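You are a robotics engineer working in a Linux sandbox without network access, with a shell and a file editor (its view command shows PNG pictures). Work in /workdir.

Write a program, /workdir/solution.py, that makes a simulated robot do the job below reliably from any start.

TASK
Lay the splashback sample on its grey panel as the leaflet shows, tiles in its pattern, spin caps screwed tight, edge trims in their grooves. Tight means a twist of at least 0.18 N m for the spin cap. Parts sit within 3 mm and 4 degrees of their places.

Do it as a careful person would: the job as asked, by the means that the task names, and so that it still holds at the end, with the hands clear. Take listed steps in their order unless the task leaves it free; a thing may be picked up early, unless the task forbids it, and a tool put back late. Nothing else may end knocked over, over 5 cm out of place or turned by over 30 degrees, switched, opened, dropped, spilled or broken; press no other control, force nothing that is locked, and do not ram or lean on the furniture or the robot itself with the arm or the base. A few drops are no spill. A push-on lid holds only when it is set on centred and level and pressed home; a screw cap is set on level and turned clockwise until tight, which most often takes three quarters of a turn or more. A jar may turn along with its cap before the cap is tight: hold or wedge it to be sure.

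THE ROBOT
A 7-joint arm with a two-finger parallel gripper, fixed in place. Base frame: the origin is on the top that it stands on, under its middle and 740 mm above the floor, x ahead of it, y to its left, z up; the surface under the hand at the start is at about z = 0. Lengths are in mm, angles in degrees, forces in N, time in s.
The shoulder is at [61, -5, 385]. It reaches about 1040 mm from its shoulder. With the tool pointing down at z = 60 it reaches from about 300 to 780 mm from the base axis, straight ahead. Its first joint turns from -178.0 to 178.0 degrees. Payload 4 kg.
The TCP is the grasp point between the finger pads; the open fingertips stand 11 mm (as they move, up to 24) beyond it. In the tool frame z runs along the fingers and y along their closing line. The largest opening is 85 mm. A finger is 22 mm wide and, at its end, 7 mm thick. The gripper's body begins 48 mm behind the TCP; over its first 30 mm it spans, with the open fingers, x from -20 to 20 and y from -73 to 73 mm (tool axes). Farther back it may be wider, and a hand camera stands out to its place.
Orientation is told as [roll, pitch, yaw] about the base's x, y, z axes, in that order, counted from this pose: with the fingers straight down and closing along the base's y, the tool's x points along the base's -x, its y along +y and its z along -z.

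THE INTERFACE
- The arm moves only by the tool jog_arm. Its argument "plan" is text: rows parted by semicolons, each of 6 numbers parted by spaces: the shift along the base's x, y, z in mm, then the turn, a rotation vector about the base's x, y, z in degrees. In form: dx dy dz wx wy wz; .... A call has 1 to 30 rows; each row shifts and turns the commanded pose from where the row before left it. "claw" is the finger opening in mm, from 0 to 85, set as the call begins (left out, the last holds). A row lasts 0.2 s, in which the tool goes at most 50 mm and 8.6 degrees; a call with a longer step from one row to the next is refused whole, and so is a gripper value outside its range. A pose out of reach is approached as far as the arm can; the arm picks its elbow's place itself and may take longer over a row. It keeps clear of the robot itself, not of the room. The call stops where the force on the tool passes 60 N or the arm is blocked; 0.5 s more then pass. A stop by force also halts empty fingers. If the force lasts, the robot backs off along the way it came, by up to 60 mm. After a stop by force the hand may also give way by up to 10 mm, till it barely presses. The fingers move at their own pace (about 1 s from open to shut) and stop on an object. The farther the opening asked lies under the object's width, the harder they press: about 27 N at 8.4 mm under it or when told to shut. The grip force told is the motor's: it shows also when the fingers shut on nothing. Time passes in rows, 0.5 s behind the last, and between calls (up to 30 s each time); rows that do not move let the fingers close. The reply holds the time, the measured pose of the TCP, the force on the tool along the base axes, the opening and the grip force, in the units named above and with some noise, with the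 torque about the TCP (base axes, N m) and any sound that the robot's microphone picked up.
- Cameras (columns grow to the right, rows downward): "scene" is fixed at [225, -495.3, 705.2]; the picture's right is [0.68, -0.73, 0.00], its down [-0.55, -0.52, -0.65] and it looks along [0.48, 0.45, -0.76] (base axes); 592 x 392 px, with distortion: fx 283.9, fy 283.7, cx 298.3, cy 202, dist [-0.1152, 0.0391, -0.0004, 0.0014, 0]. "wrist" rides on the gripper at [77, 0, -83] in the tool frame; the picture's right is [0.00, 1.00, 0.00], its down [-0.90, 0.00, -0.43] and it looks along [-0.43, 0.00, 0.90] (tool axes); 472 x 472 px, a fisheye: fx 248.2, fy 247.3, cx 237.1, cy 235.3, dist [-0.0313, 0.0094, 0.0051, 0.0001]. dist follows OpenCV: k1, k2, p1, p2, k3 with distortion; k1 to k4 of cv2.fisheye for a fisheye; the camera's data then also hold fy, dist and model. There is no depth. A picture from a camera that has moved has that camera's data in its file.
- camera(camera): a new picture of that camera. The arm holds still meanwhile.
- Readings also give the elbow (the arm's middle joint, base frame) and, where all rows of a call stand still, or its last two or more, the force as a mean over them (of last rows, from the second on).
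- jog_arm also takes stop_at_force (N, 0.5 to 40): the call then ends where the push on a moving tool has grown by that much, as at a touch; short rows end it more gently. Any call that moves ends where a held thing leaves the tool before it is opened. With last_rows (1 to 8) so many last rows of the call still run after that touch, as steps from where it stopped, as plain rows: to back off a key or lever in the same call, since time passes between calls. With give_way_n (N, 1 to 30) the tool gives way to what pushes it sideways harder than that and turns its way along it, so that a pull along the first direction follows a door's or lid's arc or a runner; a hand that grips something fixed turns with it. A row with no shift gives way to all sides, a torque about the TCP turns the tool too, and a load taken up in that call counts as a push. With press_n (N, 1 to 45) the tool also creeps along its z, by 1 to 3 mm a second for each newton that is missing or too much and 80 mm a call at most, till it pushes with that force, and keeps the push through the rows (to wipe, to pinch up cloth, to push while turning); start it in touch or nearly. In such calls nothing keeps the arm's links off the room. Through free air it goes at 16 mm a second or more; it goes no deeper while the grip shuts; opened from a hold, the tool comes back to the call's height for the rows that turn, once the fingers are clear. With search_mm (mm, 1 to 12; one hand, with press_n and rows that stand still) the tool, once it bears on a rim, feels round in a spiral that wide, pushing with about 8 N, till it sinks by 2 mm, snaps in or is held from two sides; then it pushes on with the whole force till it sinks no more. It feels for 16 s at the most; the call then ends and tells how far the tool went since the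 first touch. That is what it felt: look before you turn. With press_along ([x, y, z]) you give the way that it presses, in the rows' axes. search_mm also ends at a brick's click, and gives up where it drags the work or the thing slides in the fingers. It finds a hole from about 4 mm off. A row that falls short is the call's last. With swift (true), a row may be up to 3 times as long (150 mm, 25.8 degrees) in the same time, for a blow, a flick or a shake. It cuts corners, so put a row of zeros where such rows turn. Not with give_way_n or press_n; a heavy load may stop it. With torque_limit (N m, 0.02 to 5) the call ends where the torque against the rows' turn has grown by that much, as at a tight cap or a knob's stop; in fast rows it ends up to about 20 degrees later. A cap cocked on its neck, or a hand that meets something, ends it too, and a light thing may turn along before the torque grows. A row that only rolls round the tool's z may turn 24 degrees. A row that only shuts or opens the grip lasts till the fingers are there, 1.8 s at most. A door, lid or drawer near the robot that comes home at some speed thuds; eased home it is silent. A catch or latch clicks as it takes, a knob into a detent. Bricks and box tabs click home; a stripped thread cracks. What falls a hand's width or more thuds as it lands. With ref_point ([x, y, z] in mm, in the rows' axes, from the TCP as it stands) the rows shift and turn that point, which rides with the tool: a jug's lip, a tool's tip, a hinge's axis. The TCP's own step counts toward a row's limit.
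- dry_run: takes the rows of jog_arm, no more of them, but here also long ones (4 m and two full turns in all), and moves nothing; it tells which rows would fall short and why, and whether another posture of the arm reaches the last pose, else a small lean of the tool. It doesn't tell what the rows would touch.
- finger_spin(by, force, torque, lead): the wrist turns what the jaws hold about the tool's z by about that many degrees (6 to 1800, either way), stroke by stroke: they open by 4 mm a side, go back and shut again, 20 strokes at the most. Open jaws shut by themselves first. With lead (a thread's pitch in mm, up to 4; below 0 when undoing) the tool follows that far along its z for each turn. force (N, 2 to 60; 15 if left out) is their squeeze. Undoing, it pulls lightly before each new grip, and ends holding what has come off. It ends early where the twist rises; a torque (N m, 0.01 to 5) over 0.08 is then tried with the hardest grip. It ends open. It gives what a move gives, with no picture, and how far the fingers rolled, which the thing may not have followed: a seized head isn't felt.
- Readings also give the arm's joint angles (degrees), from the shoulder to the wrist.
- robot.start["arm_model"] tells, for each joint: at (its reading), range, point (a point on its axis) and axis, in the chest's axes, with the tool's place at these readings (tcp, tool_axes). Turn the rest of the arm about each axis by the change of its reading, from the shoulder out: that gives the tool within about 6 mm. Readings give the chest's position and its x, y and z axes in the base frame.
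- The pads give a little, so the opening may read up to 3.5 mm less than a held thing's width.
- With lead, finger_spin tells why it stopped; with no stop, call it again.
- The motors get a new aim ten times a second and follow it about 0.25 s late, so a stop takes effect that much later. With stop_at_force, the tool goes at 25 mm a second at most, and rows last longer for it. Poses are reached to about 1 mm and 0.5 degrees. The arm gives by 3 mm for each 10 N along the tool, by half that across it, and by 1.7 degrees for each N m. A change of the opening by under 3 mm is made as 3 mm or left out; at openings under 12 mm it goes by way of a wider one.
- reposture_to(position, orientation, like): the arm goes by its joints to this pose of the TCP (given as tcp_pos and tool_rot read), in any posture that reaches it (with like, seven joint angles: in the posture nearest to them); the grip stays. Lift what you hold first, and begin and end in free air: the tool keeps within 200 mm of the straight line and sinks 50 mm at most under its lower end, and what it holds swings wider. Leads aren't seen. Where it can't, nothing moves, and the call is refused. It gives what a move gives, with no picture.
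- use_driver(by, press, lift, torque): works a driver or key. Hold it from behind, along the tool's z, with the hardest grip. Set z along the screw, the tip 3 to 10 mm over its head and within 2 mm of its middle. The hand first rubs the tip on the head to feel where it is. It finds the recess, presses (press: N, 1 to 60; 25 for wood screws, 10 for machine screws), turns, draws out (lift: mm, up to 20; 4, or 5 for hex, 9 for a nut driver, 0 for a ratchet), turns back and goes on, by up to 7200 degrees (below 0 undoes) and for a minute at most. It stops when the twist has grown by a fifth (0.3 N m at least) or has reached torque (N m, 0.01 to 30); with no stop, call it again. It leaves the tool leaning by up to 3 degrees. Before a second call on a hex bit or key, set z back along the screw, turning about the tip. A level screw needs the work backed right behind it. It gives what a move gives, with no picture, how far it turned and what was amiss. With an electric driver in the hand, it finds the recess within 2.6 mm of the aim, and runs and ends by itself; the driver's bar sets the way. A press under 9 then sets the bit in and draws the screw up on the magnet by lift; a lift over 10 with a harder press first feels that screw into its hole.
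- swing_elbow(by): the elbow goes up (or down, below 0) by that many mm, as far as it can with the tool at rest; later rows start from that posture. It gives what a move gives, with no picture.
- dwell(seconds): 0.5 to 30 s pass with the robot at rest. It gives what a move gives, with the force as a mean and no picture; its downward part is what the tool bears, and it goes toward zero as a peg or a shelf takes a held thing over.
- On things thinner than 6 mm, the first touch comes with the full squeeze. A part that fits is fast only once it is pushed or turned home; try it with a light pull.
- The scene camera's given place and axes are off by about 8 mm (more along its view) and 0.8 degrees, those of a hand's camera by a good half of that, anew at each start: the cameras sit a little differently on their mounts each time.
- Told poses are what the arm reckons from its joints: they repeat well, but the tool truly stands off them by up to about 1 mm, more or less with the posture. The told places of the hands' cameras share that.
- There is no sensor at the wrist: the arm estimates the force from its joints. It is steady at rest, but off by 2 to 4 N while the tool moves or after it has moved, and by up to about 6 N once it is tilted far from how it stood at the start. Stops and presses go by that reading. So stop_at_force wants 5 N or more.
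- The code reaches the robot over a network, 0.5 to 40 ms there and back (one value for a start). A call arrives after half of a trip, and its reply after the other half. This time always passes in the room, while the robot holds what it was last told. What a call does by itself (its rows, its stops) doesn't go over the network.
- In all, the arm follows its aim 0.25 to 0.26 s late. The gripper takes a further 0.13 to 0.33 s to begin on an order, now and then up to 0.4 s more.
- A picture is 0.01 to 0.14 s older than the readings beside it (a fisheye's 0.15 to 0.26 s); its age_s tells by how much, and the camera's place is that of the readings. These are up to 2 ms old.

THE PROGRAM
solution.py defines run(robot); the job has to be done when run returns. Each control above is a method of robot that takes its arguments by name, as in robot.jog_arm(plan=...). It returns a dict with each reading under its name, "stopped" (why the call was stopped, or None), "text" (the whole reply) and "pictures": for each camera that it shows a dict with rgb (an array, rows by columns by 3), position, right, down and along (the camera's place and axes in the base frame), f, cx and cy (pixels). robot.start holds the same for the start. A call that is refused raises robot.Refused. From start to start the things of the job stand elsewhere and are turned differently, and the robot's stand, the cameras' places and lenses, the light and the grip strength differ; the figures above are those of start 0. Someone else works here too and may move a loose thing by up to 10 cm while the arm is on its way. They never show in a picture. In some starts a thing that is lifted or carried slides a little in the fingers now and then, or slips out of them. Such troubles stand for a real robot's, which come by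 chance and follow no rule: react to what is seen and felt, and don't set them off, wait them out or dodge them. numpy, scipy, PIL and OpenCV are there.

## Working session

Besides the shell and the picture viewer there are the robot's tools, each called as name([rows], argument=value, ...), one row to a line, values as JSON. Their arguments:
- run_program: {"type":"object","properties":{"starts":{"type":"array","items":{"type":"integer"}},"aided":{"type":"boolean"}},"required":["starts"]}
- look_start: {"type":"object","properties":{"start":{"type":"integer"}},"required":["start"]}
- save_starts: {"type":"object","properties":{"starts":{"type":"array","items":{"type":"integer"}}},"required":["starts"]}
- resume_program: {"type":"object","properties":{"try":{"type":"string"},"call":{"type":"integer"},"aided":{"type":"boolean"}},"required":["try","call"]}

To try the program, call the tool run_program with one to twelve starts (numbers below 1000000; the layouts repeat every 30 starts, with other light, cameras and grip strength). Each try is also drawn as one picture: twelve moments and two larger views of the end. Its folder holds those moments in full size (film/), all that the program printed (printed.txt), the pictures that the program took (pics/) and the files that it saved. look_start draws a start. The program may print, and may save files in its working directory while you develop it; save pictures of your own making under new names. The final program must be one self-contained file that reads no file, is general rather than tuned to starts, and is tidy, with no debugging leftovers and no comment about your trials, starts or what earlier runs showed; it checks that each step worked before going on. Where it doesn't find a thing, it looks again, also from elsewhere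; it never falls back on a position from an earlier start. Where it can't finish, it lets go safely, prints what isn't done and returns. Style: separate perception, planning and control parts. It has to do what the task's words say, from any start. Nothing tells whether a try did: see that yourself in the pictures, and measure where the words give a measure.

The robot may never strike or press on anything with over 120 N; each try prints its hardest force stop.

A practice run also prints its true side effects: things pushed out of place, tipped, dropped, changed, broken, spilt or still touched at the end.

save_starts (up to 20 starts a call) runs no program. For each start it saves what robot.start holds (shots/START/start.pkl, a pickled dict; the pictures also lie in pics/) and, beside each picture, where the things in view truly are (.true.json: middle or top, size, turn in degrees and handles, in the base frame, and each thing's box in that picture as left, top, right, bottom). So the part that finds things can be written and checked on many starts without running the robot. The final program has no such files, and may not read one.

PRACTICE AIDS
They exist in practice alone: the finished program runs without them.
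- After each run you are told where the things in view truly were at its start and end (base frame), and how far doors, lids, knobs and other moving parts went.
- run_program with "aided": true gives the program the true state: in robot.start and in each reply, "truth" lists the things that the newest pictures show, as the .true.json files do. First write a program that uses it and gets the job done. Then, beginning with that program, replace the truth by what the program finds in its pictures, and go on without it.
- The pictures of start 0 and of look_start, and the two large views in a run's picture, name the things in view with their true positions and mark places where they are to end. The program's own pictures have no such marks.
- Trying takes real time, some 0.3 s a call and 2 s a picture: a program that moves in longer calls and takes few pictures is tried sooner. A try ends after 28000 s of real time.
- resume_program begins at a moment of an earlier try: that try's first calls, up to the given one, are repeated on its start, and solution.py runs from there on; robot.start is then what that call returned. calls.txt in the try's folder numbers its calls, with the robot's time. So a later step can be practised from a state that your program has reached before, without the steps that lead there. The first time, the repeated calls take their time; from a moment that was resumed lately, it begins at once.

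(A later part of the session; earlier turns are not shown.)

```bash
cd /workdir && cat src/a_head.py src/b_shapes.py src/c_cam.py
```

```text
"""Lay the splashback sample: posts, three rows of tiles, spin caps, edge trims.

Lengths are in mm, angles in degrees, poses are 4 x 4 matrices in the base frame.
The file has five parts: geometry, perception, planning, control and the job itself.
"""
import collections
import functools
import itertools

import cv2
import numpy as np
from scipy import ndimage
from scipy.optimize import least_squares, linear_sum_assignment
from scipy.spatial.transform import Rotation

# ======================================================================== geometry

X, Y, Z = np.eye(3)
TOOL_DOWN = np.diag([-1.0, 1.0, -1.0])


def unit(v):
    v = np.asarray(v, float)
    return v / (np.linalg.norm(v, axis=-1, keepdims=True) + 1e-12)


def turn(axis, degrees=1.0):
    """Rotation matrix for the rotation vector axis * degrees."""
    return Rotation.from_rotvec(np.asarray(axis, float) * degrees, degrees=True).as_matrix()


def turn_vector(R):
    return Rotation.from_matrix(R).as_rotvec(degrees=True)


def pose(p=(0, 0, 0), R=np.eye(3)):
    T = np.eye(4)
    T[:3, :3], T[:3, 3] = R, p
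    return T


def flat_pose(x, y, z, yaw):
    return pose((x, y, z), turn(Z, yaw))


def inverse(T):
    return pose(-T[:3, :3].T @ T[:3, 3], T[:3, :3].T)


def apply(T, points):
    return np.asarray(points, float) @ T[:3, :3].T + T[:3, 3]


def shifted(T, d):
    """The pose moved along the base axes."""
    return pose(T[:3, 3] + d, T[:3, :3])


def yaw_of(T):
    return np.degrees(np.arctan2(T[1, 0], T[0, 0]))


def tilt_of(T):
    return np.degrees(np.arccos(np.clip(T[2, 2], -1, 1)))


def difference(A, B):
    """Shift and rotation vector, in base axes, that take pose A to pose B."""
    return np.r_[B[:3, 3] - A[:3, 3], turn_vector(B[:3, :3] @ A[:3, :3].T)]


def apart(A, B):
    """Distance and angle between two poses."""
    d = difference(A, B)
    return np.linalg.norm(d[:3]), np.linalg.norm(d[3:])


def between(A, B, share):
    d = difference(A, B) * share
    return pose(A[:3, 3] + d[:3], turn(d[3:]) @ A[:3, :3])


def pointing_down(p, yaw):
    return pose(p, turn(Z, yaw) @ TOOL_DOWN)


def fingertip(gap):
    """How far the fingertips stand beyond the TCP; they swing forward as they shut."""
    return np.sqrt(57.15 ** 2 - (gap / 2 - 5.3) ** 2) - 32.4


class Box:
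    """A box: its pose and half its size."""
    CORNERS = np.array(list(itertools.product((-1, 1), repeat=3)), float)

    def __init__(self, T, half):
        self.T, self.half = T, np.array(half, float)
        reach = np.abs(T[:3, :3]) @ self.half
        self.low, self.high = T[:3, 3] - reach, T[:3, 3] + reach

    @staticmethod
    def span(x, y, z):
        ends = np.array([x, y, z], float)
        return Box(pose(ends.mean(1)), np.abs(ends[:, 1] - ends[:, 0]) / 2)

    @staticmethod
    def bar(a, b, width, thickness):
        """A bar between two points (y, z) of the plane x = 0."""
        d = np.subtract(b, a)
        R = turn(X, -np.degrees(np.arctan2(d[0], d[1])))
        return Box(pose(np.r_[0, np.add(a, b) / 2], R), (width / 2, thickness / 2, np.hypot(*d) / 2 + thickness / 2))

    def moved(self, T):
        return Box(T @ self.T, self.half)

    def grown(self, margin):
        return Box(self.T, self.half + margin)

    def corners(self):
        return apply(self.T, self.CORNERS * self.half)

    def _grid(self, step, bounds):
        ticks = [np.linspace(-1, 1, int(np.ceil(2 * h / step)) + 1) for h in self.half]
        grid = np.stack(np.meshgrid(*ticks), -1).reshape(-1, 3)
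        return apply(self.T, grid[np.sum(np.abs(grid) > 0.999, 1) >= bounds] * self.half)

    def outline(self, step):
        return self._grid(step, 2)

    def surface(self, step):
        return self._grid(step, 1)

    def distance(self, points):
        """Signed distance of the points from the box."""
        d = np.abs((points - self.T[:3, 3]) @ self.T[:3, :3]) - self.half
        return np.linalg.norm(np.maximum(d, 0), axis=-1) + np.minimum(d.max(-1), 0)

    def hides(self, points, eye):
        """Whether the box lies between the eye and each point."""
        local, eye = apply(inverse(self.T), points), apply(inverse(self.T), eye)
        half, ray = self.half - 0.15, eye - local + 1e-9
        a, b = (-half - local) / ray, (half - local) / ray
        return np.maximum(np.minimum(a, b).max(1), 0) < np.minimum(np.maximum(a, b).min(1), 1)


def clearance(points, boxes, enough=30.0):
    """The least distance of the points from the table and the boxes, or `enough` if it is more."""
    least = min(enough, points[:, 2].min())
    low, high = points.min(0), points.max(0)
    for box in boxes:
        margin = max(least, 0)
        if np.all(box.low - margin < high) and np.all(box.high + margin > low):
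            near = points[points[:, 2] < box.high[2] + margin]
            least = min(least, box.distance(near).min(initial=least))
    return least


CAMERA, CAMERA_AXIS = np.array([77.0, 0.0, -83.0]), np.array([-0.43, 0.0, 0.90])     # the hand's camera, in the tool frame


@functools.lru_cache(None)
def hand_boxes(gap):
    """The hand in the tool frame: pads, finger links, body, then the three things fixed to the wrist."""
    tip, y = fingertip(gap), gap / 2
    knuckle = np.array([y + 7.4, tip - 50])
    crank = np.array([65.0 + 3 * (85 - gap) / 85, -92 + 0.27 * (85 - gap)])
    boxes = []
    for s in (1, -1):
        mirror = np.array([s, 1])
        boxes += [Box.span((-11, 11), (s * y, s * (y + 7.3)), (tip - 38, tip)),
                  Box.span((-8, 8), (s * (y + 7), s * (y + 13.5)), (tip - 45, tip - 9)),
                  Box.bar(mirror * knuckle, mirror * (knuckle + [18, -7]), 30, 15),
                  Box.bar(mirror * knuckle, mirror * [12.7, -83], 39, 13),
                  Box.bar(mirror * (knuckle + [18, -7]), mirror * crank, 36, 14)]
    return boxes + [Box.span((-30, 30), (-43, 43), (-100, -68)), Box.span((-39, 39), (-45, 45), (-175, -84)),
                    Box.span((38, 104), (-24, 24), (-122, -72)), Box.span((-60, -38), (-30, 30), (-140, -82)),
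                    Box.span((38, 92), (-48, 48), (-185, -135))]


class Shape:
    """A rigid thing: boxes for its bulk, and points on the edges that a camera can see.

    Each edge point has a direction along the edge, the normals of its two faces, a direction in
    which the picture gets brighter, and one that leads into its first face if that is wide and of
    one colour. The last two are zero where they are not known.
    """

    def __init__(self, name, boxes, step=2.0):
        self.name, self.boxes, self.step = name, boxes, step
        self.hiders, self.bore = boxes, 0.0
        self.edges = np.zeros((0, 6, 3))
        self.rounded = np.zeros(0, bool)
        self.beyond = np.zeros((0, 3))      # points just off its ends, where its colour must stop

    def points(self):
        return np.concatenate([box.surface(5.0) for box in self.boxes])

    def middle(self):
        return (self.points.min(0) + self.points.max(0)) / 2

    def stands_tall(self, T):
        return np.ptp(self.points @ T[2, :3]) > 90

    def skin(self, T):
        """Points well inside the faces that look up when the thing lies at the pose T."""
        axis = np.argmax(np.abs(T[2, :3]))
        up, points = np.eye(3)[axis] * np.sign(T[2, axis]), []
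        for box in self.boxes:
            inner = Box(box.T, np.maximum(box.half - 2.5, 0.01)).surface(max(4.0, box.half.max() / 6))
            height = inner @ up
            points.append(inner[height > height.max() - 0.1] + 2 * up)
        points = np.concatenate(points)
        return apply(T, points[np.hypot(*points[:, :2].T) >= self.bore])

    def resting(self, R, x, y, floor):
        """The pose in which it is turned by R, with its middle over (x, y) and its lowest point on the floor."""
        middle = R @ self.middle
        return pose((x - middle[0], y - middle[1], floor - np.min(self.points @ R[2])), R)

    def line(self, a, b, face=Z, other=Z, brighter=(0, 0, 0), inward=(0, 0, 0), rounded=False):
        a, b = np.array(a, float), np.array(b, float)
        count = max(1, int(round(np.linalg.norm(b - a) / self.step)))
        points = a + np.outer((np.arange(count) + 0.5) / count, b - a)
        rest = np.tile([unit(b - a), face, other, brighter, inward], (count, 1, 1))
        self.edges = np.r_[self.edges, np.concatenate([points[:, None], rest], 1)]
        self.rounded = np.r_[self.rounded, np.full(count, rounded)]

    def rectangle(self, x, y, z, dark=False, plain=False):
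        """The outline of a flat mark, which may be darker than its surroundings, or wide and of one colour."""
        for s, u, v in zip((-1, 1), x, y):
            self.line((u, y[0], z), (u, y[1], z), brighter=dark * s * X, inward=plain * -s * X)
            self.line((x[0], v, z), (x[1], v, z), brighter=dark * s * Y, inward=plain * -s * Y)

    def box_edges(self, box, keep=lambda middle: True, bevel=0.0):
        """The box's edges; with a bevel, the two faces at an edge each end that much short of it."""
        for axis, s, t in itertools.product(range(3), (-1, 1), (-1, 1)):
            along, u, v = np.roll(np.eye(3), -axis, 0) * [[1], [s], [t]]
            middle, reach = box.T[:3, 3] + (u + v) * box.half, along * (box.half - bevel)
            for face, other, inward in ((u, u, v), (v, v, u)) if bevel else ((u, v, u),):
                if keep(middle):
                    self.line(middle - bevel * inward - reach, middle - bevel * inward + reach, face, other)

    def visible(self, eye):
        """The edge points that show from the eye, which is given in the thing's frame."""
        sight = unit(eye - self.edges[:, 0])
        a, b = np.sum(sight * self.edges[:, 2], 1), np.sum(sight * self.edges[:, 3], 1)
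        edges = self.edges.copy()
        edges[a < 0.25, 5] = 0
        edges = edges[np.where(self.rounded, a * b < 0, np.maximum(a, b) > 0.12)]
        for box in self.hiders:
            edges = edges[~box.hides(edges[:, 0], eye)]
        return edges


# The panel's frame lies in its top face: x along it, y from the worktop edge to the leaflet.
# A part's frame lies in the middle of its underside, with z up and x along its length.
PANEL_TOP, TRAY_TOP, POCKET, POCKET_DEPTH = 24.0, 9.0, 27.2, 5.0
PITCH = np.array([104.0, 54.0])
POCKETS = [PITCH * (i, j) / 2 for j in (1, -1) for i in (-1, 1)]
SHORT_GROOVES, LONG_GROOVE, GROOVE_WIDTH = [(-161.1, -0.8), (161.1, -0.8)], (0, 85.9), 4.2
POST_HEIGHT, TILE_HEIGHT, CAP_HEIGHT, TRIM_HEIGHT, TONGUE = 43.0, 10.0, 24.8, 25.0, 5.0
BISCUIT = 3.0                       # a tile's sides are bare up to this height
SHEET = pose(R=turn(X, 60))         # the leaflet's face, from the middle of its foot


def panel_shape():
    shape = Shape("panel", [Box.span((-175, 175), (-105, 105), (-PANEL_TOP, 0))], 3.0)
    ends = np.array([-0.5, 0.5])
    for x, y in POCKETS:
        shape.rectangle(x + POCKET * ends, y + POCKET * ends, 0, dark=True)
    for x, y in SHORT_GROOVES:
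        shape.rectangle(x + GROOVE_WIDTH * ends, y + 136.8 * ends, 0, dark=True)
    shape.rectangle(281.3 * ends, LONG_GROOVE[1] + GROOVE_WIDTH * ends, 0, dark=True)
    shape.rectangle((-55.4, 55.4), (-102.7, -88.2), 0)
    shape.step = 6.0
    shape.rectangle((-175.3, 175.3), (-105, 105.1), 0)
    return shape


def leaflet_shape():
    shape = Shape("leaflet", [], 10.0)
    shape.rectangle((-214.5, 214.5), (0, 305), 0)
    shape.step = 3.0
    shape.rectangle((45, 161), (13, 82.5), 0, dark=True)
    shape.edges = shape.edges @ SHEET[:3, :3].T
    return shape


def post_shape():
    base, arm, tip, half, neck = Box.span((-13, 13), (-13, 13), (0, 4)), 7.0, 5.6, 1.5, POST_HEIGHT - 2.5
    shape = Shape("post", [base, Box.span((-arm, arm), (-half, half), (4, POST_HEIGHT)),
                           Box.span((-half, half), (-arm, arm), (4, POST_HEIGHT))], 1.2)
    shape.hiders = [base] + [Box(box.T, box.half - np.where(box.half > 2, 1.0, 0)) for box in shape.boxes[1:]]
    shape.box_edges(base)
    for u, v in ((X, Y), (Y, X), (-X, Y), (-Y, X)):
        top = Z * POST_HEIGHT
        shape.line(u * tip - v * half + top, u * tip + v * half + top, Z, Z, -u)
        for side in (v, -v):
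            shape.line((u + side) * half + top, u * tip + side * half + top, Z, Z, -side)
            shape.line(u * arm + side * half + Z * 4, u * arm + side * half + Z * neck, u, side)
    return shape


def cap_shape():
    shape = Shape("cap", [Box(flat_pose(0, 0, CAP_HEIGHT / 2, yaw), (13.2, 4.6, CAP_HEIGHT / 2)) for yaw in (0, 45, 90, 135)], 3.0)
    shape.hiders, shape.bore = [], 9.0
    count = 32
    for angle in np.arange(count) * 360 / count:
        out, before, after = (turn(Z, angle + k * 180 / count) @ X for k in (0, -1, 1))
        side = np.cross(Z, out)
        for up, z in ((Z, CAP_HEIGHT), (-Z, 0)):
            shape.line(out * 13.55 - side + Z * z, out * 13.55 + side + Z * z, up, out)
            shape.line(out * 8.4 - side + Z * z, out * 8.4 + side + Z * z, up, up, out)
        shape.line(out * 13.8, out * 13.8 + Z * CAP_HEIGHT, before, after, rounded=True)
    return shape


def tile_shape():
    shape = Shape("tile", [Box.span((-50, 50), (-25, 25), (0, TILE_HEIGHT))], 2.5)
    shape.box_edges(shape.boxes[0], lambda middle: 1 < middle[2] < TILE_HEIGHT - 1, bevel=0.3)
    for out, along in ((X * 49.6, Y * 24.6), (-X * 49.6, Y * 24.6), (Y * 24.6, X * 49.6), (-Y * 24.6, X * 49.6)):
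        for z, face, inward in ((TILE_HEIGHT - 0.15, Z, -out), (BISCUIT, out, 0 * out), (0.15, -Z, -out)):
            middle = out + Z * z + unit(out) * 0.3 * (z < TILE_HEIGHT - 1)
            shape.line(middle - along, middle + along, unit(face), unit(out), inward=unit(inward))
    return shape


def trim_shape(name, length, tongue):
    shape = Shape(name, [Box.span((-length / 2, length / 2), (-6, 6), (TONGUE, TRIM_HEIGHT)),
                         Box.span((-tongue / 2, tongue / 2), (-1.5, 1.5), (0, TONGUE))], 2.5)
    shape.box_edges(shape.boxes[0], bevel=0.35)
    shape.box_edges(shape.boxes[1], lambda middle: middle[2] < TONGUE - 1)
    shape.beyond = np.array([(s * (length / 2 + d), 0, 20) for s in (-1, 1) for d in (7, 12, 17)])
    return shape


def tray_shape(racks):
    shape = Shape("tray", [Box.span((-114.5, 114.5), (-167.5, 167.5), (0, TRAY_TOP))], 4.0)
    shape.box_edges(shape.boxes[0], lambda middle: middle[2] > TRAY_TOP - 1)
    for x, y in racks:      # two rails, and between them the level at which a trim's tongue hangs
        shape.boxes += [Box.span((x - 7.5, x + 7.5), y, (TRAY_TOP, TRAY_TOP + 6)), Box.span((x - 2, x + 2), y, (TRAY_TOP, TRAY_TOP + 1))]
    return shape


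PANEL, LEAFLET, POST, CAP, TILE = panel_shape(), leaflet_shape(), post_shape(), cap_shape(), tile_shape()
SHORT_TRIM, LONG_TRIM = trim_shape("short trim", 156, 136), trim_shape("long trim", 300, 280)
TILE_TRAY, PARTS_TRAY = tray_shape([]), tray_shape([(7, (-10, 110)), (52, (-110, 10)), (97, (-130, 130))])

# ====================================================================== perception

PAINTS = {"grey": (-0.01, 0.01), "cream": (0.03, -0.085), "wood": (0.10, -0.17), "brown": (0.12, -0.07),
          "blue": (-0.33, 0.33), "green": (-0.45, -0.16), "red": (0.70, -0.30)}     # chroma against the grey panel


def chroma(tone):
    """Log red and log blue over green."""
    return tone[..., [0, 2]] - tone[..., [1]]


GAMMA = 2.2         # the lens blurs the light itself, so edges are placed without bias only in grey levels to this power


class Optics:
    """What is learnt about the hand's camera: its error on its bracket, and the chroma that it gives to grey."""

    def __init__(self):
        self.mount, self.grey = np.eye(4), np.zeros(2)


class View:
    """A picture of the hand's fisheye camera."""

    def __init__(self, picture, tool, gap, optics):
        u, _, v = np.linalg.svd(np.array([picture["right"], picture["down"], picture["along"]], float).T)
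        self.told, self.tool, self.gap, self.optics = pose(picture["position"], u @ v), tool, gap, optics
        self.focal = np.array([picture["f"], picture["fy"]])
        self.centre = np.array([picture["cx"], picture["cy"]])
        self.lens = np.r_[np.array(picture["dist"], float)[::-1], 1.0]
        self.rgb = np.asarray(picture["rgb"], np.float32)
        self.light = cv2.GaussianBlur(self.rgb ** GAMMA, (0, 0), 0.6) + 22 ** GAMMA
        self.tone = np.log(cv2.GaussianBlur(self.rgb, (0, 0), 0.6) + 12)
        self.clear = self._clear_pixels()
        self.grain = self._grain()

    @property
    def pose(self):
        return self.told @ self.optics.mount

    def pixels(self, local):
        """Pixels of points given in the camera's frame."""
        r = np.hypot(local[..., 0], local[..., 1]) + 1e-9
        angle = np.minimum(np.arctan2(r, local[..., 2]), 1.5)
        return local[..., :2] * (angle * np.polyval(self.lens, angle ** 2) / r)[..., None] * self.focal + self.centre

    def project(self, points):
        return self.pixels(apply(inverse(self.pose), points))

    def rays(self, pixels):
        m = (np.asarray(pixels, float) - self.centre) / self.focal
        angle = bent = np.linalg.norm(m, axis=-1) + 1e-9
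        for _ in range(6):
            angle = bent / np.polyval(self.lens, angle ** 2)
        return np.concatenate([m * (np.sin(angle) / bent)[..., None], np.cos(angle)[..., None]], -1) @ self.pose[:3, :3].T

    def shows(self, points):
        """For each point, whether it is in the picture and not behind the hand."""
        return sample(self.clear, self.project(points)) > 0.99

    def paints(self):
        """For each paint a mask of the pixels whose colour is nearest to it."""
        tone = cv2.GaussianBlur(self.tone, (0, 0), 0.9)
        nearest = np.linalg.norm((chroma(tone) - self.optics.grey)[:, :, None] - list(PAINTS.values()), axis=3).argmin(2)
        masks = {paint: np.float32(nearest == k) * self.clear for k, paint in enumerate(PAINTS)}
        usual = np.median(tone[self.clear > 0, 1])
        masks["grey"] *= tone[..., 1] > usual - 0.6
        masks["cream"] *= tone[..., 1] > usual - 0.25
        return masks

    def ground(self, pixels, height):
        """Where the rays through the pixels meet the level plane at that height."""
        rays, eye = self.rays(pixels), self.pose[:3, 3]
        return eye + rays * ((height - eye[2]) / np.minimum(rays[..., 2], -0.05))[..., None]

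    def _grain(self):
        """The direction of the edges, as a vector of twice its angle, with a length near 1 on a clear edge."""
        grey = self.tone.mean(2, keepdims=True)
        layers = np.dstack([grey, 1.7 * cv2.GaussianBlur(self.tone - grey, (0, 0), 0.8)])
        dx, dy = (cv2.Sobel(layers, -1, *d, scale=1 / 8) for d in ((1, 0), (0, 1)))
        moments = cv2.GaussianBlur(np.dstack([(dy * dy - dx * dx).sum(2), -2 * (dx * dy).sum(2), (dx * dx + dy * dy).sum(2)]), (0, 0), 1.0)
        return moments[..., :2] / (moments[..., 2:] + 0.035 ** 2) * self.clear[..., None]

    def _clear_pixels(self):
        """1 where the picture shows the room, 0 on the hand itself and outside the lens's circle."""
        clear = np.zeros(self.rgb.shape[:2], np.uint8)
        cv2.circle(clear, tuple(int(c) for c in self.centre), 254, 1, -1)
        to_camera = inverse(self.pose) @ self.tool
        for box in hand_boxes(self.gap)[:-3]:
            outline = self.pixels(apply(to_camera, box.outline(4.0)))
            cv2.fillConvexPoly(clear, cv2.convexHull(np.round(outline).astype(np.int32)), 0)
        return cv2.erode(clear, np.ones((5, 5), np.uint8), borderValue=0).astype(np.float32)


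def sample(image, pixels):
    """The image's values at the pixels (any shape ending in 2); 0 outside."""
    flat = np.asarray(pixels, np.float32).reshape(-1, 2)
    spare = -len(flat) % 512
    grid = np.r_[flat, np.zeros((spare, 2), np.float32)].reshape(-1, 512, 2)
    values = cv2.remap(image, grid, None, cv2.INTER_LINEAR).reshape(len(flat) + spare, -1)[:len(flat)]
    return values.reshape(pixels.shape[:-1] + image.shape[2:])
```

```bash
cd /workdir && cat src/d_fit.py src/e_find.py
```

```text
class Matches:
    """For one picture: where the edges of a shape were found, near where they were expected."""

    def __init__(self, view, shape, relative, reach, hiders=()):
        eye = inverse(relative)[:3, 3]
        edges = shape.visible(eye)
        for box in hiders:
            edges = edges[~box.hides(edges[:, 0], eye)]
        at, ahead, *sides = (view.pixels(apply(relative, edges[:, 0] + 0.2 * d)) for d in (0, edges[:, 1], edges[:, 4], edges[:, 5]))
        normal = unit(ahead - at) @ [[0, 1], [-1, 0]]
        offsets = np.arange(-reach - 1, reach + 1.01, 0.5)
        keep = sample(view.clear, at[:, None] + normal[:, None] * np.array([-1.5, 1.5])[:, None]).min(1, initial=1) > 0.99 \
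            if len(edges) else np.zeros(0, bool)
        self.view, self.points, self.normal, at = view, edges[keep, 0], normal[keep], at[keep]
        self.weight = self.found = self.strength = np.zeros(len(at))
        if not len(at):
            return
        along = self.normal @ [[0, 1], [-1, 0]]
        line = at[:, None] + self.normal[:, None] * offsets[:, None]
        profile = sum(sample(view.light, line + k * along[:, None]) for k in (-1, 0, 1))
        slope = (profile[:, 2:] - profile[:, :-2]) / (GAMMA * profile.mean(1, keepdims=True))
        grey = slope.mean(2)
        contrast = np.sqrt(grey ** 2 + 3 * np.sum((slope - grey[..., None]) ** 2, 2))
        brighter, inward = (np.sign(np.round(np.sum((side[keep] - at) * self.normal, 1), 6))[:, None] for side in sides)
        contrast *= grey * brighter >= 0
        left, mid, right = contrast[:, :-2], contrast[:, 1:-1], contrast[:, 2:]
        nearness = np.exp(-(offsets[2:-2] / reach) ** 2)
        face = sample(view.tone, at + self.normal * inward * (reach + 4))
        inside = sample(view.tone, line[:, 2:-2] + (self.normal * inward)[:, None] * 2.2)
        alike = np.exp(-np.sum((inside - face[:, None]) ** 2, 2) * np.abs(inward) / 0.3 ** 2)
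        merit = np.sqrt(mid) * nearness * alike * ((mid >= left) & (mid >= right) & (mid > 0.018) & (alike > 0.2))
        pick = np.arange(len(at)), merit.argmax(1)
        a, b, c = left[pick], mid[pick], right[pick]
        self.found = np.sum(at * self.normal, 1) + offsets[2:-2][pick[1]] + 0.25 * (a - c) / (a - 2 * b + c - 1e-9)
        self.strength = b * (merit[pick] > 0)
        self.weight = np.minimum(self.strength / 0.08, 1)

    def errors(self, relative):
        """How far, in pixels, each edge point lies off its match for this pose in the camera's frame."""
        return np.sum(self.view.pixels(apply(relative, self.points)) * self.normal, 1) - self.found


def adjust(shape, views, relatives, stiffness, reaches, hiders=()):
    """Find the numbers x for which the shape, at the camera-frame poses relatives(x), lies on its edges.

    `stiffness` holds each number near 0. Returns x, and the share of the edges that was found.
    """
    x, steps = np.zeros(len(stiffness)), np.eye(len(stiffness)) * 0.05
    for reach in reaches:
        matches = [Matches(view, shape, T, reach, hiders) for view, T in zip(views, relatives(x))]
        weight = np.concatenate([m.weight for m in matches] + [[]])
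        if np.count_nonzero(weight) < 8:
            return x, 0.0

        def errors(x):
            return np.concatenate([m.errors(T) for m, T in zip(matches, relatives(x))])

        error = errors(x)
        J = np.stack([errors(x + step) - error for step in steps], 1) / 0.05
        for _ in range(4):
            w = weight / (1 + (error / (0.15 + 0.15 * reach)) ** 2)
            step = -np.linalg.solve(J.T @ (J * w[:, None]) + np.diag(np.add(stiffness, 0.05)), J.T @ (w * error) + stiffness * x)
            x, error = x + step, error + J @ step
    return x, float(np.sum(weight * np.exp(-(error / 0.8) ** 2)) / (len(weight) + 15))


def nudged(T, x):
    """The pose shifted by x[:3] and turned about its own origin by x[3:], in base axes."""
    return pose(T[:3, 3] + x[:3], turn(x[3:6]) @ T[:3, :3])


ANY_WAY, SLIDING, RISING = np.eye(6), np.eye(6)[[0, 1, 5]], np.eye(6)[[0, 1, 2, 5]]
SURE = 0.30        # the score from which a fit counts as the thing


def fit(shape, T, views, free=ANY_WAY, reaches=(5, 3, 2, 1.5), stiffness=0.02, hiders=()):
    """The pose near T that matches the pictures best, moved only along the rows of `free`, and its score."""
    cameras = [inverse(view.pose) for view in views]
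    local = [box.moved(inverse(T)) for box in hiders]

    def relatives(x):
        moved = nudged(T, x @ free)
        return [camera @ moved for camera in cameras]

    x, score = adjust(shape, views, relatives, stiffness * np.ones(len(free)), reaches, local)
    return nudged(T, x @ free), score


def lattice(*ranges):
    return np.array(list(itertools.product(*ranges)), float)


def painted(shape, T, shifts, views, paint):
    """For each shift, the share of the shape's upper faces that shows the paint, less what shows it beyond its ends."""
    def share(points):
        pixels = [view.project(points + shifts[:, None]) for view in views]
        return sum(sample(view.paints[paint], at).sum(1) for view, at in zip(views, pixels)) \
            / (1 + sum(sample(view.clear, at).sum(1) for view, at in zip(views, pixels)))

    return share(shape.skin(T)) - (0.3 * share(apply(T, shape.beyond)) if len(shape.beyond) else 0)


def search(shape, poses, shifts, views, keep=3, paint=None, points=60):
    """The few best of the given poses, each moved by the shift that lays its edges on those of the pictures."""
    results = []
    for T in poses:
        colour = painted(shape, T, shifts, views, paint) if paint else np.zeros(len(shifts))
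        likely = colour >= colour.max() - 0.25
        total, seen = np.zeros(np.sum(likely)), 0.1 * points * len(views)
        for view in views:
            edges = shape.visible(apply(inverse(T), view.pose[:3, 3]))
            edges = edges[::len(edges) // points + 1]
            if len(edges):
                at = apply(T, edges[:, 0])
                dx, dy = unit(view.project(apply(T, edges[:, 0] + 0.2 * edges[:, 1])) - view.project(at)).T
                pixels = view.project(at + shifts[likely, None])
                total = total + np.einsum("snk,nk->s", sample(view.grain, pixels), np.c_[dx * dx - dy * dy, 2 * dx * dy])
                seen = seen + sample(view.clear, pixels).sum(1)
        merit = total / seen + 0.7 * colour[likely]
        results.append((merit.max(), shifted(T, shifts[likely][merit.argmax()])))
    return [T for _, T in sorted(results, key=lambda result: -result[0])[:keep]]


def facing(views, point, count):
    """The nearest few pictures that show the point."""
    around = point + lattice((-12, 12), (-12, 12), [0])
    return sorted((view for view in views if view.shows(around).all()), key=lambda view: np.linalg.norm(view.pose[:3, 3] - point))[:count]


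def best_fit(shape, guesses, views, **options):
    return max((fit(shape, T, views, **options) for T in guesses), key=lambda result: result[1], default=(None, 0.0))


def blobs(mask, least):
    """The pixels (column, row) of each patch of the mask that has at least so many."""
    labels, _ = ndimage.label(mask)
    found = [np.argwhere(labels[box] == n + 1)[:, ::-1] + (box[1].start, box[0].start)
             for n, box in enumerate(ndimage.find_objects(labels)) if labels[box].size >= least]
    return [pixels.astype(float) for pixels in found if len(pixels) >= least]


def main_axis(points):
    """Middle, heading and spreads (along, across) of points on a level plane."""
    spread, axes = np.linalg.eigh(np.cov(points[:, :2].T))
    return points.mean(0), np.degrees(np.arctan2(axes[1, 1], axes[0, 1])), np.sqrt(12 * np.abs(spread[::-1]))


def find_panel(views):
    """The panel's pose and its score, starting from the yellow label on its near edge."""
    guesses = []
    for view in views:
        r, g, b = np.moveaxis(cv2.GaussianBlur(view.tone, (0, 0), 1.0), 2, 0)
        yellow = np.minimum(r, g + 0.15) - b
        stands_out = yellow - cv2.morphologyEx(yellow, cv2.MORPH_OPEN, np.ones((41, 41), np.uint8))
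        for pixels in blobs(cv2.dilate(np.uint8((stands_out > 0.3) & (yellow > 0.5)), np.ones((3, 3))) * view.clear, 60):
            middle, heading, (length, width) = main_axis(view.ground(pixels, PANEL_TOP))
            if 50 < length < 160 and width < 35 and np.hypot(*middle[:2]) < 800:
                poses = [flat_pose(*middle, heading + turned) @ pose((0, 95, 0)) for turned in (-3, 0, 3, 177, 180, 183)]
                shifts = lattice(range(-24, 25, 4), (-4, 0, 4), [0]) @ turn(Z, heading).T
                guesses += search(PANEL, poses, shifts, [view], keep=1)
    T, score = best_fit(PANEL, guesses, views, free=RISING, reaches=(9, 6, 4, 3, 2))
    return (T if T is None else shifted(T, Z * (PANEL_TOP - T[2, 3]))), score


def calibrate(views, panel):
    """Work out the camera's error on its bracket from pictures of the panel; returns the panel's pose and a score."""
    optics, shifts = views[0].optics, lattice(range(-16, 17, 2), range(-16, 17, 2), [0])
    poses = [panel @ flat_pose(0, 0, z, yaw) for z in range(-12, 13, 4) for yaw in (-1.5, 0, 1.5)]
    fits = [(view, *best_fit(PANEL, search(PANEL, poses, shifts, [view], 2, points=150), [view])) for view in views]
    seen = [(view, inverse(view.pose) @ T) for view, T, score in fits if score > SURE]
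    if not seen:
        return panel, 0.0

    def misfit(x):
        errors = [difference(view.told @ nudged(np.eye(4), x) @ T, nudged(panel, x[6:] @ SLIDING)) for view, T in seen]
        return np.r_[np.ravel(errors * np.array([1, 1, 1, 2, 2, 2])), x[:6] / [4, 4, 8, 0.5, 0.5, 0.5]]

    def relatives(x):
        return [inverse(view.told @ nudged(mount, x)) @ nudged(panel, x[6:] @ SLIDING) for view, _ in seen]

    x = least_squares(misfit, np.zeros(9), loss="soft_l1").x
    mount, panel = nudged(np.eye(4), x), nudged(panel, x[6:] @ SLIDING)
    x, score = adjust(PANEL, [view for view, _ in seen], relatives, np.r_[0.2, 0.2, 0.05, 5, 5, 5, 0, 0, 0], (4, 3, 2, 1.5))
    optics.mount = nudged(mount, x)
    return nudged(panel, x[6:] @ SLIDING), score


def find_leaflet(views, panel):
    """The pose of the leaflet's foot, which stands somewhere behind the panel, and its score."""
    poses = [panel @ flat_pose(0, 0, -PANEL_TOP, yaw) for yaw in range(-20, 21, 2)]
    shifts = lattice(range(-140, 141, 5), range(100, 281, 4), [0]) @ panel[:3, :3].T
    return best_fit(LEAFLET, search(LEAFLET, poses, shifts, views, keep=4), views, free=SLIDING)


def find_tray(shape, views, leaflet, side):
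    """The pose of the tray on that side (-1 is left) of the leaflet, and its score."""
    poses = [leaflet @ flat_pose(340 * side, -120, 0, yaw) for yaw in range(-12, 13)]
    shifts = lattice(range(-72, 73, 4), range(-72, 73, 4), [0]) @ leaflet[:3, :3].T
    views = facing(views, poses[0][:3, 3], 4)
    return best_fit(shape, search(shape, poses, shifts, views), views, free=SLIDING)


COLOURS = ("blue", "green", "cream")
PRINTED_CHROMA = np.array([[-0.30, 0.30], [-0.40, -0.17], [0.05, -0.13]])     # against the paper


def shade(views, points):
    """The median tone at the points, over all pictures that show them."""
    tones = np.concatenate([sample(view.tone, view.project(points))[view.shows(points)] for view in views])
    return np.median(tones, 0) if len(tones) else None


def read_pattern(views, leaflet):
    """The colour that the leaflet's view from above gives each tile, by (column, row); None if it is unclear."""
    patch, cells = lattice((-8, -4, 0, 4, 8), (-3, 0, 3), [0]), list(itertools.product((-1, 0, 1), repeat=2))
    paper = shade(views, apply(leaflet @ SHEET, patch + (26, 45, 0)))
    tones = [shade(views, apply(leaflet @ SHEET, patch + (103 + 34.5 * i, 48 + 17.9 * j, 0))) for i, j in cells]
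    if paper is None or any(tone is None for tone in tones):
        return None
    misfit = np.linalg.norm(chroma(np.array(tones) - paper)[:, None] - PRINTED_CHROMA, axis=2)
    chosen = linear_sum_assignment(np.repeat(misfit, 3, 1))[1] // 3
    return {cell: COLOURS[k] for cell, k in zip(cells, chosen)} if np.sum(chosen != misfit.argmin(1)) == 0 else None
```

```bash
cd /workdir && cat src/f_room.py
```

```text
KIT = {"blue": (TILE, "blue", 3), "green": (TILE, "green", 3), "cream": (TILE, "cream", 3), "cap": (CAP, "red", 4),
       "long trim": (LONG_TRIM, "grey", 1), "short trim": (SHORT_TRIM, "grey", 2), "post": (POST, "grey", 4)}
ROBOT_STAND = [Box.span((-100, 123), (-131, 220), (76, 103)), Box.span((-105, 105), (-105, 105), (0, 76)),
               Box.span((-90, -20), (137, 207), (0, 900)), Box.span((-85, 115), (-85, 85), (0, 330))]
LEAFLET_SHEET = Box.span((-218, 218), (0, 310), (-25, 1)).moved(SHEET)
FURNITURE = [LEAFLET_SHEET, Box.span((-218, 218), (60, 240), (0, 105)), Box.span((-260, 420), (215, 800), (0, 450))]
BEHIND_ROBOT = Box.span((-1500, 1500), (-1500, -680), (0, 1500))
BENCH = Box.span((-565, 620), (-600, 195), (-50, 80))      # these four in the leaflet's frame


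class Part:
    """A part of the kit and where it is. `slot` is the place in the sample that it fills, if it does."""

    def __init__(self, kind, T, score):
        self.kind, self.T, self.score, self.slot = kind, T, score, None
        self.shape, self.paint, _ = KIT[kind]
        self.tried = []         # the grasps that have been tried on it as it lies

    @property
    def middle(self):
        return apply(self.T, self.shape.middle)

    def boxes(self):
        return [box.moved(self.T) for box in self.shape.boxes]


class Room:
    """What is known of the things around the robot."""

    def __init__(self):
        self.panel = self.leaflet = None
        self.trays, self.parts = [], []
        self.unexplored = 275.0         # below this height there may be things that are not known yet

    def move_panel(self, T):
        for part in self.parts:
            if part.slot:
                part.T = T @ inverse(self.panel) @ part.T
        self.panel = T

    def sample(self):
        """The shape of the panel with the tiles that are laid on it."""
        shape, placed = Shape("sample", PANEL.boxes), [part for part in self.parts if part.slot]
        shape.hiders = [box.moved(part.slot.local) for part in placed for box in part.shape.hiders or part.shape.boxes[:1]]
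        shape.step, shape.edges, shape.rounded = 8.0, PANEL.edges, PANEL.rounded
        for x, y in (part.slot.local[:2, 3] for part in placed if part.shape is TILE):
            shape.rectangle((x - 49.55, x + 49.55), (y - 24.55, y + 24.55), TILE_HEIGHT, plain=True)
        return shape

    def furniture(self):
        return [] if self.leaflet is None else [box.moved(self.leaflet) for box in FURNITURE]

    def tall_things(self):
        return self.furniture() + [box for box in self.part_boxes() if box.high[2] > 120]

    def floors(self):
        things = self.trays + ([] if self.panel is None else [(PANEL, self.panel)])
        return [box.moved(T) for shape, T in things for box in shape.boxes]

    def part_boxes(self, but=None):
        """The boxes of all parts but one, or but those of a list."""
        return [box for part in self.parts if part not in (but if isinstance(but, list) else [but]) for box in part.boxes()]

    def loose(self, kind=None):
        return [part for part in self.parts if not part.slot and kind in (None, part.kind)]

    def heights(self, but):
        """A function that gives, for points, the height of the highest thing at that place."""
        image = np.zeros((1000, 1000), np.float32)
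        for box in sorted(ROBOT_STAND + self.furniture() + self.floors() + self.part_boxes(but), key=lambda box: box.high[2]):
            cv2.fillConvexPoly(image, cv2.convexHull(np.round(box.corners()[:, :2] / 2 + 500).astype(np.int32)), float(box.high[2]))
        return lambda points: sample(image, np.round(points[..., :2] / 2 + 500))

    def obstacles(self, but=None):
        unknown = [] if self.leaflet is None else [BEHIND_ROBOT.moved(self.leaflet)]
        if self.unexplored:
            unknown.append(Box.span((-2000, 2000), (-2000, 2000), (0, self.unexplored)))
        return ROBOT_STAND + self.furniture() + self.floors() + self.part_boxes(but) + unknown

    def levels(self, point, reach):
        """The heights of what a thing near the point may rest on."""
        tiles = [box for part in self.parts if part.shape is TILE and tilt_of(part.T) < 2 for box in part.boxes() if box.high[2] < point[2] + 2]
        boxes = [box for box in self.floors() + tiles if box.distance(np.r_[point[:2], box.T[2, 3]]) < reach]
        covered = any(box.grown((-reach, -reach, 1)).distance(np.r_[point[:2], box.high[2]]) < 0 for box in boxes)
        sunk = np.linalg.norm(np.array(POCKETS + SHORT_GROOVES + [LONG_GROOVE]) - apply(inverse(self.panel), point)[:2], axis=1).min() < 8
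        return sorted({round(box.high[2]) for box in boxes} | (set() if covered else {0}) | ({PANEL_TOP - POCKET_DEPTH} if sunk else set()))

    def on_panel(self, part):
        return np.all(np.abs(apply(inverse(self.panel) @ part.T, part.shape.points))[:, :2] < PANEL.boxes[0].half[:2], 1).any()

    def missing(self, kind):
        return KIT[kind][2] - sum(part.kind == kind for part in self.parts)

    def add(self, part, views):
        """Take in a part. If the kit is complete already, it must be a known one that has been moved here."""
        if self.missing(part.kind) <= 0:
            stale = [other for other in self.parts if other.kind == part.kind and not other.slot
                     and not any(self.in_sight(other, view) for view in views)]
            if part.score < 0.42 or not stale:
                return False
            self.parts.remove(min(stale, key=lambda other: np.linalg.norm(other.middle - part.middle)))
        self.parts.append(part)
        return True

    def in_sight(self, part, view):
        """Whether the picture shows most of the part, from near by and from above."""
        points, eye = part.shape.skin(part.T), view.pose[:3, 3]
        if part.shape.stands_tall(part.T):
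            return np.mean(view.shows(apply(part.T, part.shape.points))) > 0.3 and np.linalg.norm(eye - part.middle) < 300
        hidden = np.any([box.hides(points, eye) for box in self.hiders(part.middle, part)], 0)
        return np.mean(view.shows(points) & ~hidden) > 0.5 and unit(eye - part.middle)[2] > 0.5

    def hiders(self, point, but=None, reach=60):
        near = [box for box in self.part_boxes(but) if box.distance(point) < reach]
        return near + ROBOT_STAND[:1] + self.furniture()[:1]


def attitudes(shape, heading):
    """The ways in which a part may be turned: first the usual ones, then the rare ones."""
    def turned(headings, tips, rolls=(0,)):
        return [turn(Z, a) @ turn(X, b) @ turn(Z, c) for a in headings for b in tips for c in rolls]

    if shape is TILE:
        return turned(heading + np.arange(0, 180, 6), [0]), \
            turned(heading + np.arange(0, 180, 10), (-15, 15)) + turned(heading + np.arange(0, 180, 10), (-12, 12), [90])
    if shape is POST:
        return turned(range(0, 90, 10), [0]), \
            turned(range(0, 360, 12), (99, 85)) + turned(range(0, 360, 20), (25, 60), (0, 30, 60))
    if shape is CAP:
        return turned([0], [0]), turned(range(0, 180, 12), [90]) + turned(range(0, 360, 30), (25, 60))
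    return turned(heading + np.arange(-3, 3.1, 1), (0, 90, -90)), turned(heading + np.arange(-6, 6.1, 1.5), (180, 45, -45, 135, -135))


def seen_through(shape, T, views, room):
    """The share of the panel's marks that show although a thing at the pose T would hide them."""
    found, count = 0.0, 10
    for view in views:
        relative = inverse(view.pose) @ room.panel
        marks = Matches(view, PANEL, relative, 1.5)
        hidden = shape.boxes[0].moved(T).grown(-1).hides(apply(room.panel, marks.points), view.pose[:3, 3])
        found, count = found + np.sum(marks.weight * hidden * (np.abs(marks.errors(relative)) < 0.8)), count + hidden.sum()
    return found / count


def judge(kind, T, views, room, but=None, free=ANY_WAY, reaches=(5, 3, 2, 1.5), stiffness=0.02):
    """Fit a part of that kind near the pose T; returns its pose and a score from its edges and its colour."""
    shape, paint, _ = KIT[kind]
    point = apply(T, shape.middle)
    T, score = fit(shape, T, views, free, reaches, stiffness, room.hiders(point, but, 60 + np.ptp(shape.points[:, 0]) / 2))
    colour = np.mean(sorted(painted(shape, T, np.zeros((1, 3)), [view], paint)[0] for view in views)[-2:])
    panel = PANEL.boxes[0].moved(shifted(room.panel, -Z * POCKET_DEPTH * (paint == "grey")))
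    sunk = -min(clearance(apply(T, shape.points), room.part_boxes(but) + [panel]), 0)
    if "trim" in kind:
        score *= np.clip(1.5 - 2.5 * seen_through(shape, T, views, room), 0, 1)
    glare = 0.3 * (shape is TILE and but is not None)      # a known tile may look white in places
    return T, score * np.clip(colour / 0.8 + glare, 0, 1) * np.clip(1.6 - sunk / 4, 0, 1)


def resting_turn(T):
    """The turn nearest to that of T in which one of the thing's axes is upright."""
    axis = np.argmax(np.abs(T[2, :3]))
    up = T[:3, axis] * np.sign(T[2, axis])
    return turn(unit(np.cross(up, Z)), np.degrees(np.arccos(min(up[2], 1)))) @ T[:3, :3]


def slope_of(T):
    return np.degrees(np.arccos(min(np.abs(T[2, :3]).max(), 1)))


def supported(shape, T, room, but):
    """Whether a thing at the pose T touches other things on all sides of its middle, without sinking into them."""
    points, middle = apply(T, shape.points), apply(T, shape.middle)
    gaps = np.min([points[:, 2]] + [box.distance(points) for box in room.floors() + room.hiders(middle, but, 160)], 0)
    around = (points[gaps < 2.5] - middle) @ np.array([turn(Z, a) @ X for a in range(0, 360, 30)]).T
    return gaps.min() > -2.5 and around.max(0, initial=-99).min() > -3


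def settle(kind, T, score, views, room, but=None, others=()):
    """Parts mostly lie flat on a known level. That is tried near the pose T and near the others, and taken unless T is clearly better."""
    shape, paint, _ = KIT[kind]
    fits = []
    for start in (start for start in (T, *others) if slope_of(start) < (25 if "trim" in kind else 9)):
        middle = apply(start, shape.middle)
        for guess in (shape.resting(resting_turn(start), *middle[:2], level) for level in room.levels(middle, 12)):
            if abs(apply(guess, shape.middle)[2] - middle[2]) < 8:
                flat, flat_score = judge(kind, guess, views, room, but, RISING, (4, 2, 1.5), np.array([0.02, 0.02, 6, 0.02]))
                rise = flat[2, 3] - guess[2, 3]
                fits.append((shifted(flat, -Z * rise), flat_score * np.clip(1.4 - abs(rise) / 4, 0, 1)))
    flat, flat_score = max(fits, key=lambda result: result[1], default=(T, 0))
    if flat_score > (0.85 if slope_of(T) > 3 and supported(shape, T, room, but) else 0.7) * score:
        T, score = flat, max(score, flat_score)
    if shape is CAP and 10 < tilt_of(T) < 170:      # it has no front: its y is taken to be level
        side = unit(np.cross(Z, T[:3, 2]))
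        T = pose(T[:3, 3], np.c_[np.cross(side, T[:3, 2]), side, T[:3, 2]])
    return T, score


def identify(kind, points, views, room):
    """The best pose of a part of that kind that makes a patch of colour, given as points, and its score."""
    shape, paint, _ = KIT[kind]
    middle, heading, (length, _) = main_axis(points)
    views, size = facing(views, middle, 3), np.ptp(shape.points[:, 0])
    along, across = (max(12, abs(size - length) / 2 + 8) if size > 50 else 12), (21 if shape is TILE else 12)
    levels = np.array(room.levels(middle, size / 2 + 8), float)
    shifts = lattice(np.arange(-along, along + 1, 3), np.arange(-across, across + 1, 3 if shape is TILE else 2), levels) @ turn(Z, heading).T
    best = (None, 0.0)
    for turns in attitudes(shape, heading):
        if views and best[1] < 0.5:
            guesses = search(shape, [shape.resting(R, *middle[:2], 0) for R in turns], shifts, views[:2], 5, paint)
            best = max([best] + [judge(kind, T, views, room) for T in guesses], key=lambda result: result[1])
    return settle(kind, *best, views, room) if best[1] else best


def patches(view, paint, room):
    """The patches of a paint that lie on the bench, each as points on the table's plane."""
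    mask = view.paints[paint]
    if paint == "grey":
        outline = view.project(PANEL.boxes[0].moved(room.panel).grown(2).outline(10))
        on_panel = cv2.fillConvexPoly(np.zeros(mask.shape, np.uint8), cv2.convexHull(np.round(outline).astype(np.int32)), 1)
        green = view.rgb[..., 1].astype(np.uint8)
        mask = mask * ((on_panel == 0) | (green > 1.13 * cv2.medianBlur(green, 61)))
    eye, found = view.pose[:3, 3], []
    for pixels in blobs(cv2.morphologyEx(mask, cv2.MORPH_OPEN, np.ones((4, 4), np.uint8)), 40):
        points = view.ground(pixels[::len(pixels) // 400 + 1], 0.0)
        hidden = np.any([box.grown(4).hides(points, eye) for box in ROBOT_STAND + room.furniture()], 0)
        keep = ~hidden & (BENCH.moved(room.leaflet).distance(points) < 0) & (unit(eye - points)[:, 2] > 0.55)
        if keep.mean() > 0.3:
            cut = sample(cv2.erode(view.clear, np.ones((7, 7)), borderValue=0), pixels).min() < 1 or not keep.all()
            found.append((cut, np.linalg.norm(points.mean(0) - eye), points[keep], len(pixels) / len(points), eye))
    return found


def discover(views, room):
    """Add to the room those parts in the pictures that are not known yet."""
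    for paint in ("blue", "green", "red", "cream", "grey"):
        kinds = [kind for kind in KIT if KIT[kind][1] == paint]
        failed = []
        for *_, points, pixels_each, eye in sorted((p for view in views for p in patches(view, paint, room)), key=lambda p: p[:2]):
            while True:
                near = [box.grown(4) for box in room.part_boxes() if box.distance(points).min() < 70]
                points = points[~np.any([box.hides(points, eye) for box in near] + [np.zeros(len(points))], 0)]
                area = len(points) * pixels_each * (np.linalg.norm(points.mean(0) - eye) / 248) ** 2 if len(points) > 8 else 0
                if area < (1200 if KIT[kinds[0]][0] is TILE else 220):
                    break
                floor = room.levels(points.mean(0), 1)[-1]
                raised = eye + (points - eye) * (1 - (floor + 16) / eye[2])
                middle, _, (length, _) = main_axis(raised)
                if sum(np.linalg.norm(middle - other) < 15 for other in failed) > 1:
                    break
                fits = [(kind, *identify(kind, raised, views, room)) for kind in kinds
                        if paint != "grey" or (length > 70) != (kind == "post") or 55 < length < 110]
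                kind, T, score = max(fits, key=lambda result: result[2], default=(None, None, 0))
                if score < SURE or not room.add(Part(kind, T, score), views):
                    failed.append(middle)
                    break


def track(part, views, room):
    """Bring a part's pose up to date; returns False if the pictures show that it is no longer there."""
    seen = [view for view in facing(views, part.middle, 4) if room.in_sight(part, view)][:3]
    if not seen:
        return True
    if part.shape.stands_tall(part.T):
        T, score = fit(part.shape, part.T, seen, SLIDING, stiffness=np.array([0.3, 0.3, 3]))
        part.T = T if score >= SURE and apart(T, part.T)[0] < 4 else part.T
        return score >= 0.5 * SURE
    near = [part.T] + search(part.shape, [part.T], lattice(np.arange(-7.5, 8, 1.5), np.arange(-7.5, 8, 1.5), [0]), seen, 1, part.paint)
    T, score = max((judge(part.kind, guess, seen, room, part) for guess in near), key=lambda result: result[1])
    if score < 0.5 and part.shape in (POST, CAP):       # it may have been tipped
        tipped = [part.T @ pose(R=turn(Z, heading) @ turn(X, tip) @ turn(Z, -heading)) for heading in range(0, 360, 45) for tip in (9, 18)]
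        guesses = search(part.shape, tipped, lattice(range(-6, 7, 2), range(-6, 7, 2), (0, 2, 4, 6)), seen, 3)
        T, score = max([(T, score)] + [judge(part.kind, guess, seen, room, part) for guess in guesses], key=lambda result: result[1])
    T, score = settle(part.kind, T, score, seen, room, part, near)
    if score >= SURE and (len(seen) > 1 or score > 1.5 * fit(part.shape, part.T, seen, SLIDING, (1.5,), 50)[1]):
        part.T, part.score = T, score
        return True
    colour = max(painted(part.shape, part.T, np.zeros((1, 3)), [view], part.paint)[0] for view in seen)
    return fit(part.shape, part.T, seen, SLIDING, (2, 1.5))[1] >= 0.8 * SURE or (colour > 0.8 and part.paint != "grey")


def review(views, room):
    """Bring the loose parts up to date with new pictures: forget those that are gone, add those that have come."""
    for part in room.loose():
        if not track(part, views, room):
            room.parts.remove(part)
    discover(views, room)


def track_panel(views, room, hiders=()):
    """The panel's pose as the pictures show it close to where it was, and the score."""
    hiders = list(hiders) + [box for part in room.loose() if room.on_panel(part) for box in part.boxes()]
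    rough, score = fit(room.sample(), room.panel, views, SLIDING, (6, 3, 2), hiders=hiders)
    placed = [box.moved(rough @ inverse(room.panel)) for part in room.parts if part.slot for box in part.boxes()]
    return fit(PANEL, rough, views, RISING, (2, 1.5), np.array([0.5, 0.5, 3, 2]), hiders + placed)[0], score


def refind_panel(views, room):
    """The panel's pose if it may have been moved by up to a hand's width, and the score."""
    shape, poses = room.sample(), [room.panel @ flat_pose(0, 0, 0, yaw) for yaw in np.arange(-36, 37, 1.5)]
    guesses = search(shape, poses, lattice(range(-120, 121, 4), range(-120, 121, 4), [0]), views, 4, points=100)
    return best_fit(shape, [room.panel] + guesses, views, free=SLIDING)


def in_hand(part, grasp, view):
    """The grasp as the picture shows it, and its score. Between the pads a part can only slide and swivel."""
    axes, believed = np.kron(np.eye(2), view.tool[:3, :3].T), view.tool @ inverse(grasp)
    kept = fit(part.shape, believed, [view], axes, (3, 2, 1.5), np.array([1.5, 3, 5, 8, 4, 6]))
    pads = view.tool @ pose(Z * 15)
    poses = [pads @ pose(R=turn(Y, a)) @ inverse(pads) @ believed for a in range(-42, 43, 3)]
    shifts = lattice(np.arange(-14, 15, 2), [0], np.arange(-4, 15, 2)) @ axes[:3, :3]
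    guesses = [believed] + search(part.shape, poses, shifts, [view], 3, part.paint)
    slid = best_fit(part.shape, guesses, [view], free=axes, stiffness=np.array([0.05, 2, 0.05, 5, 0.1, 5]))
    T, score = slid if slid[1] > 1.15 * kept[1] + 0.03 else kept
    return inverse(T) @ view.tool, score
```

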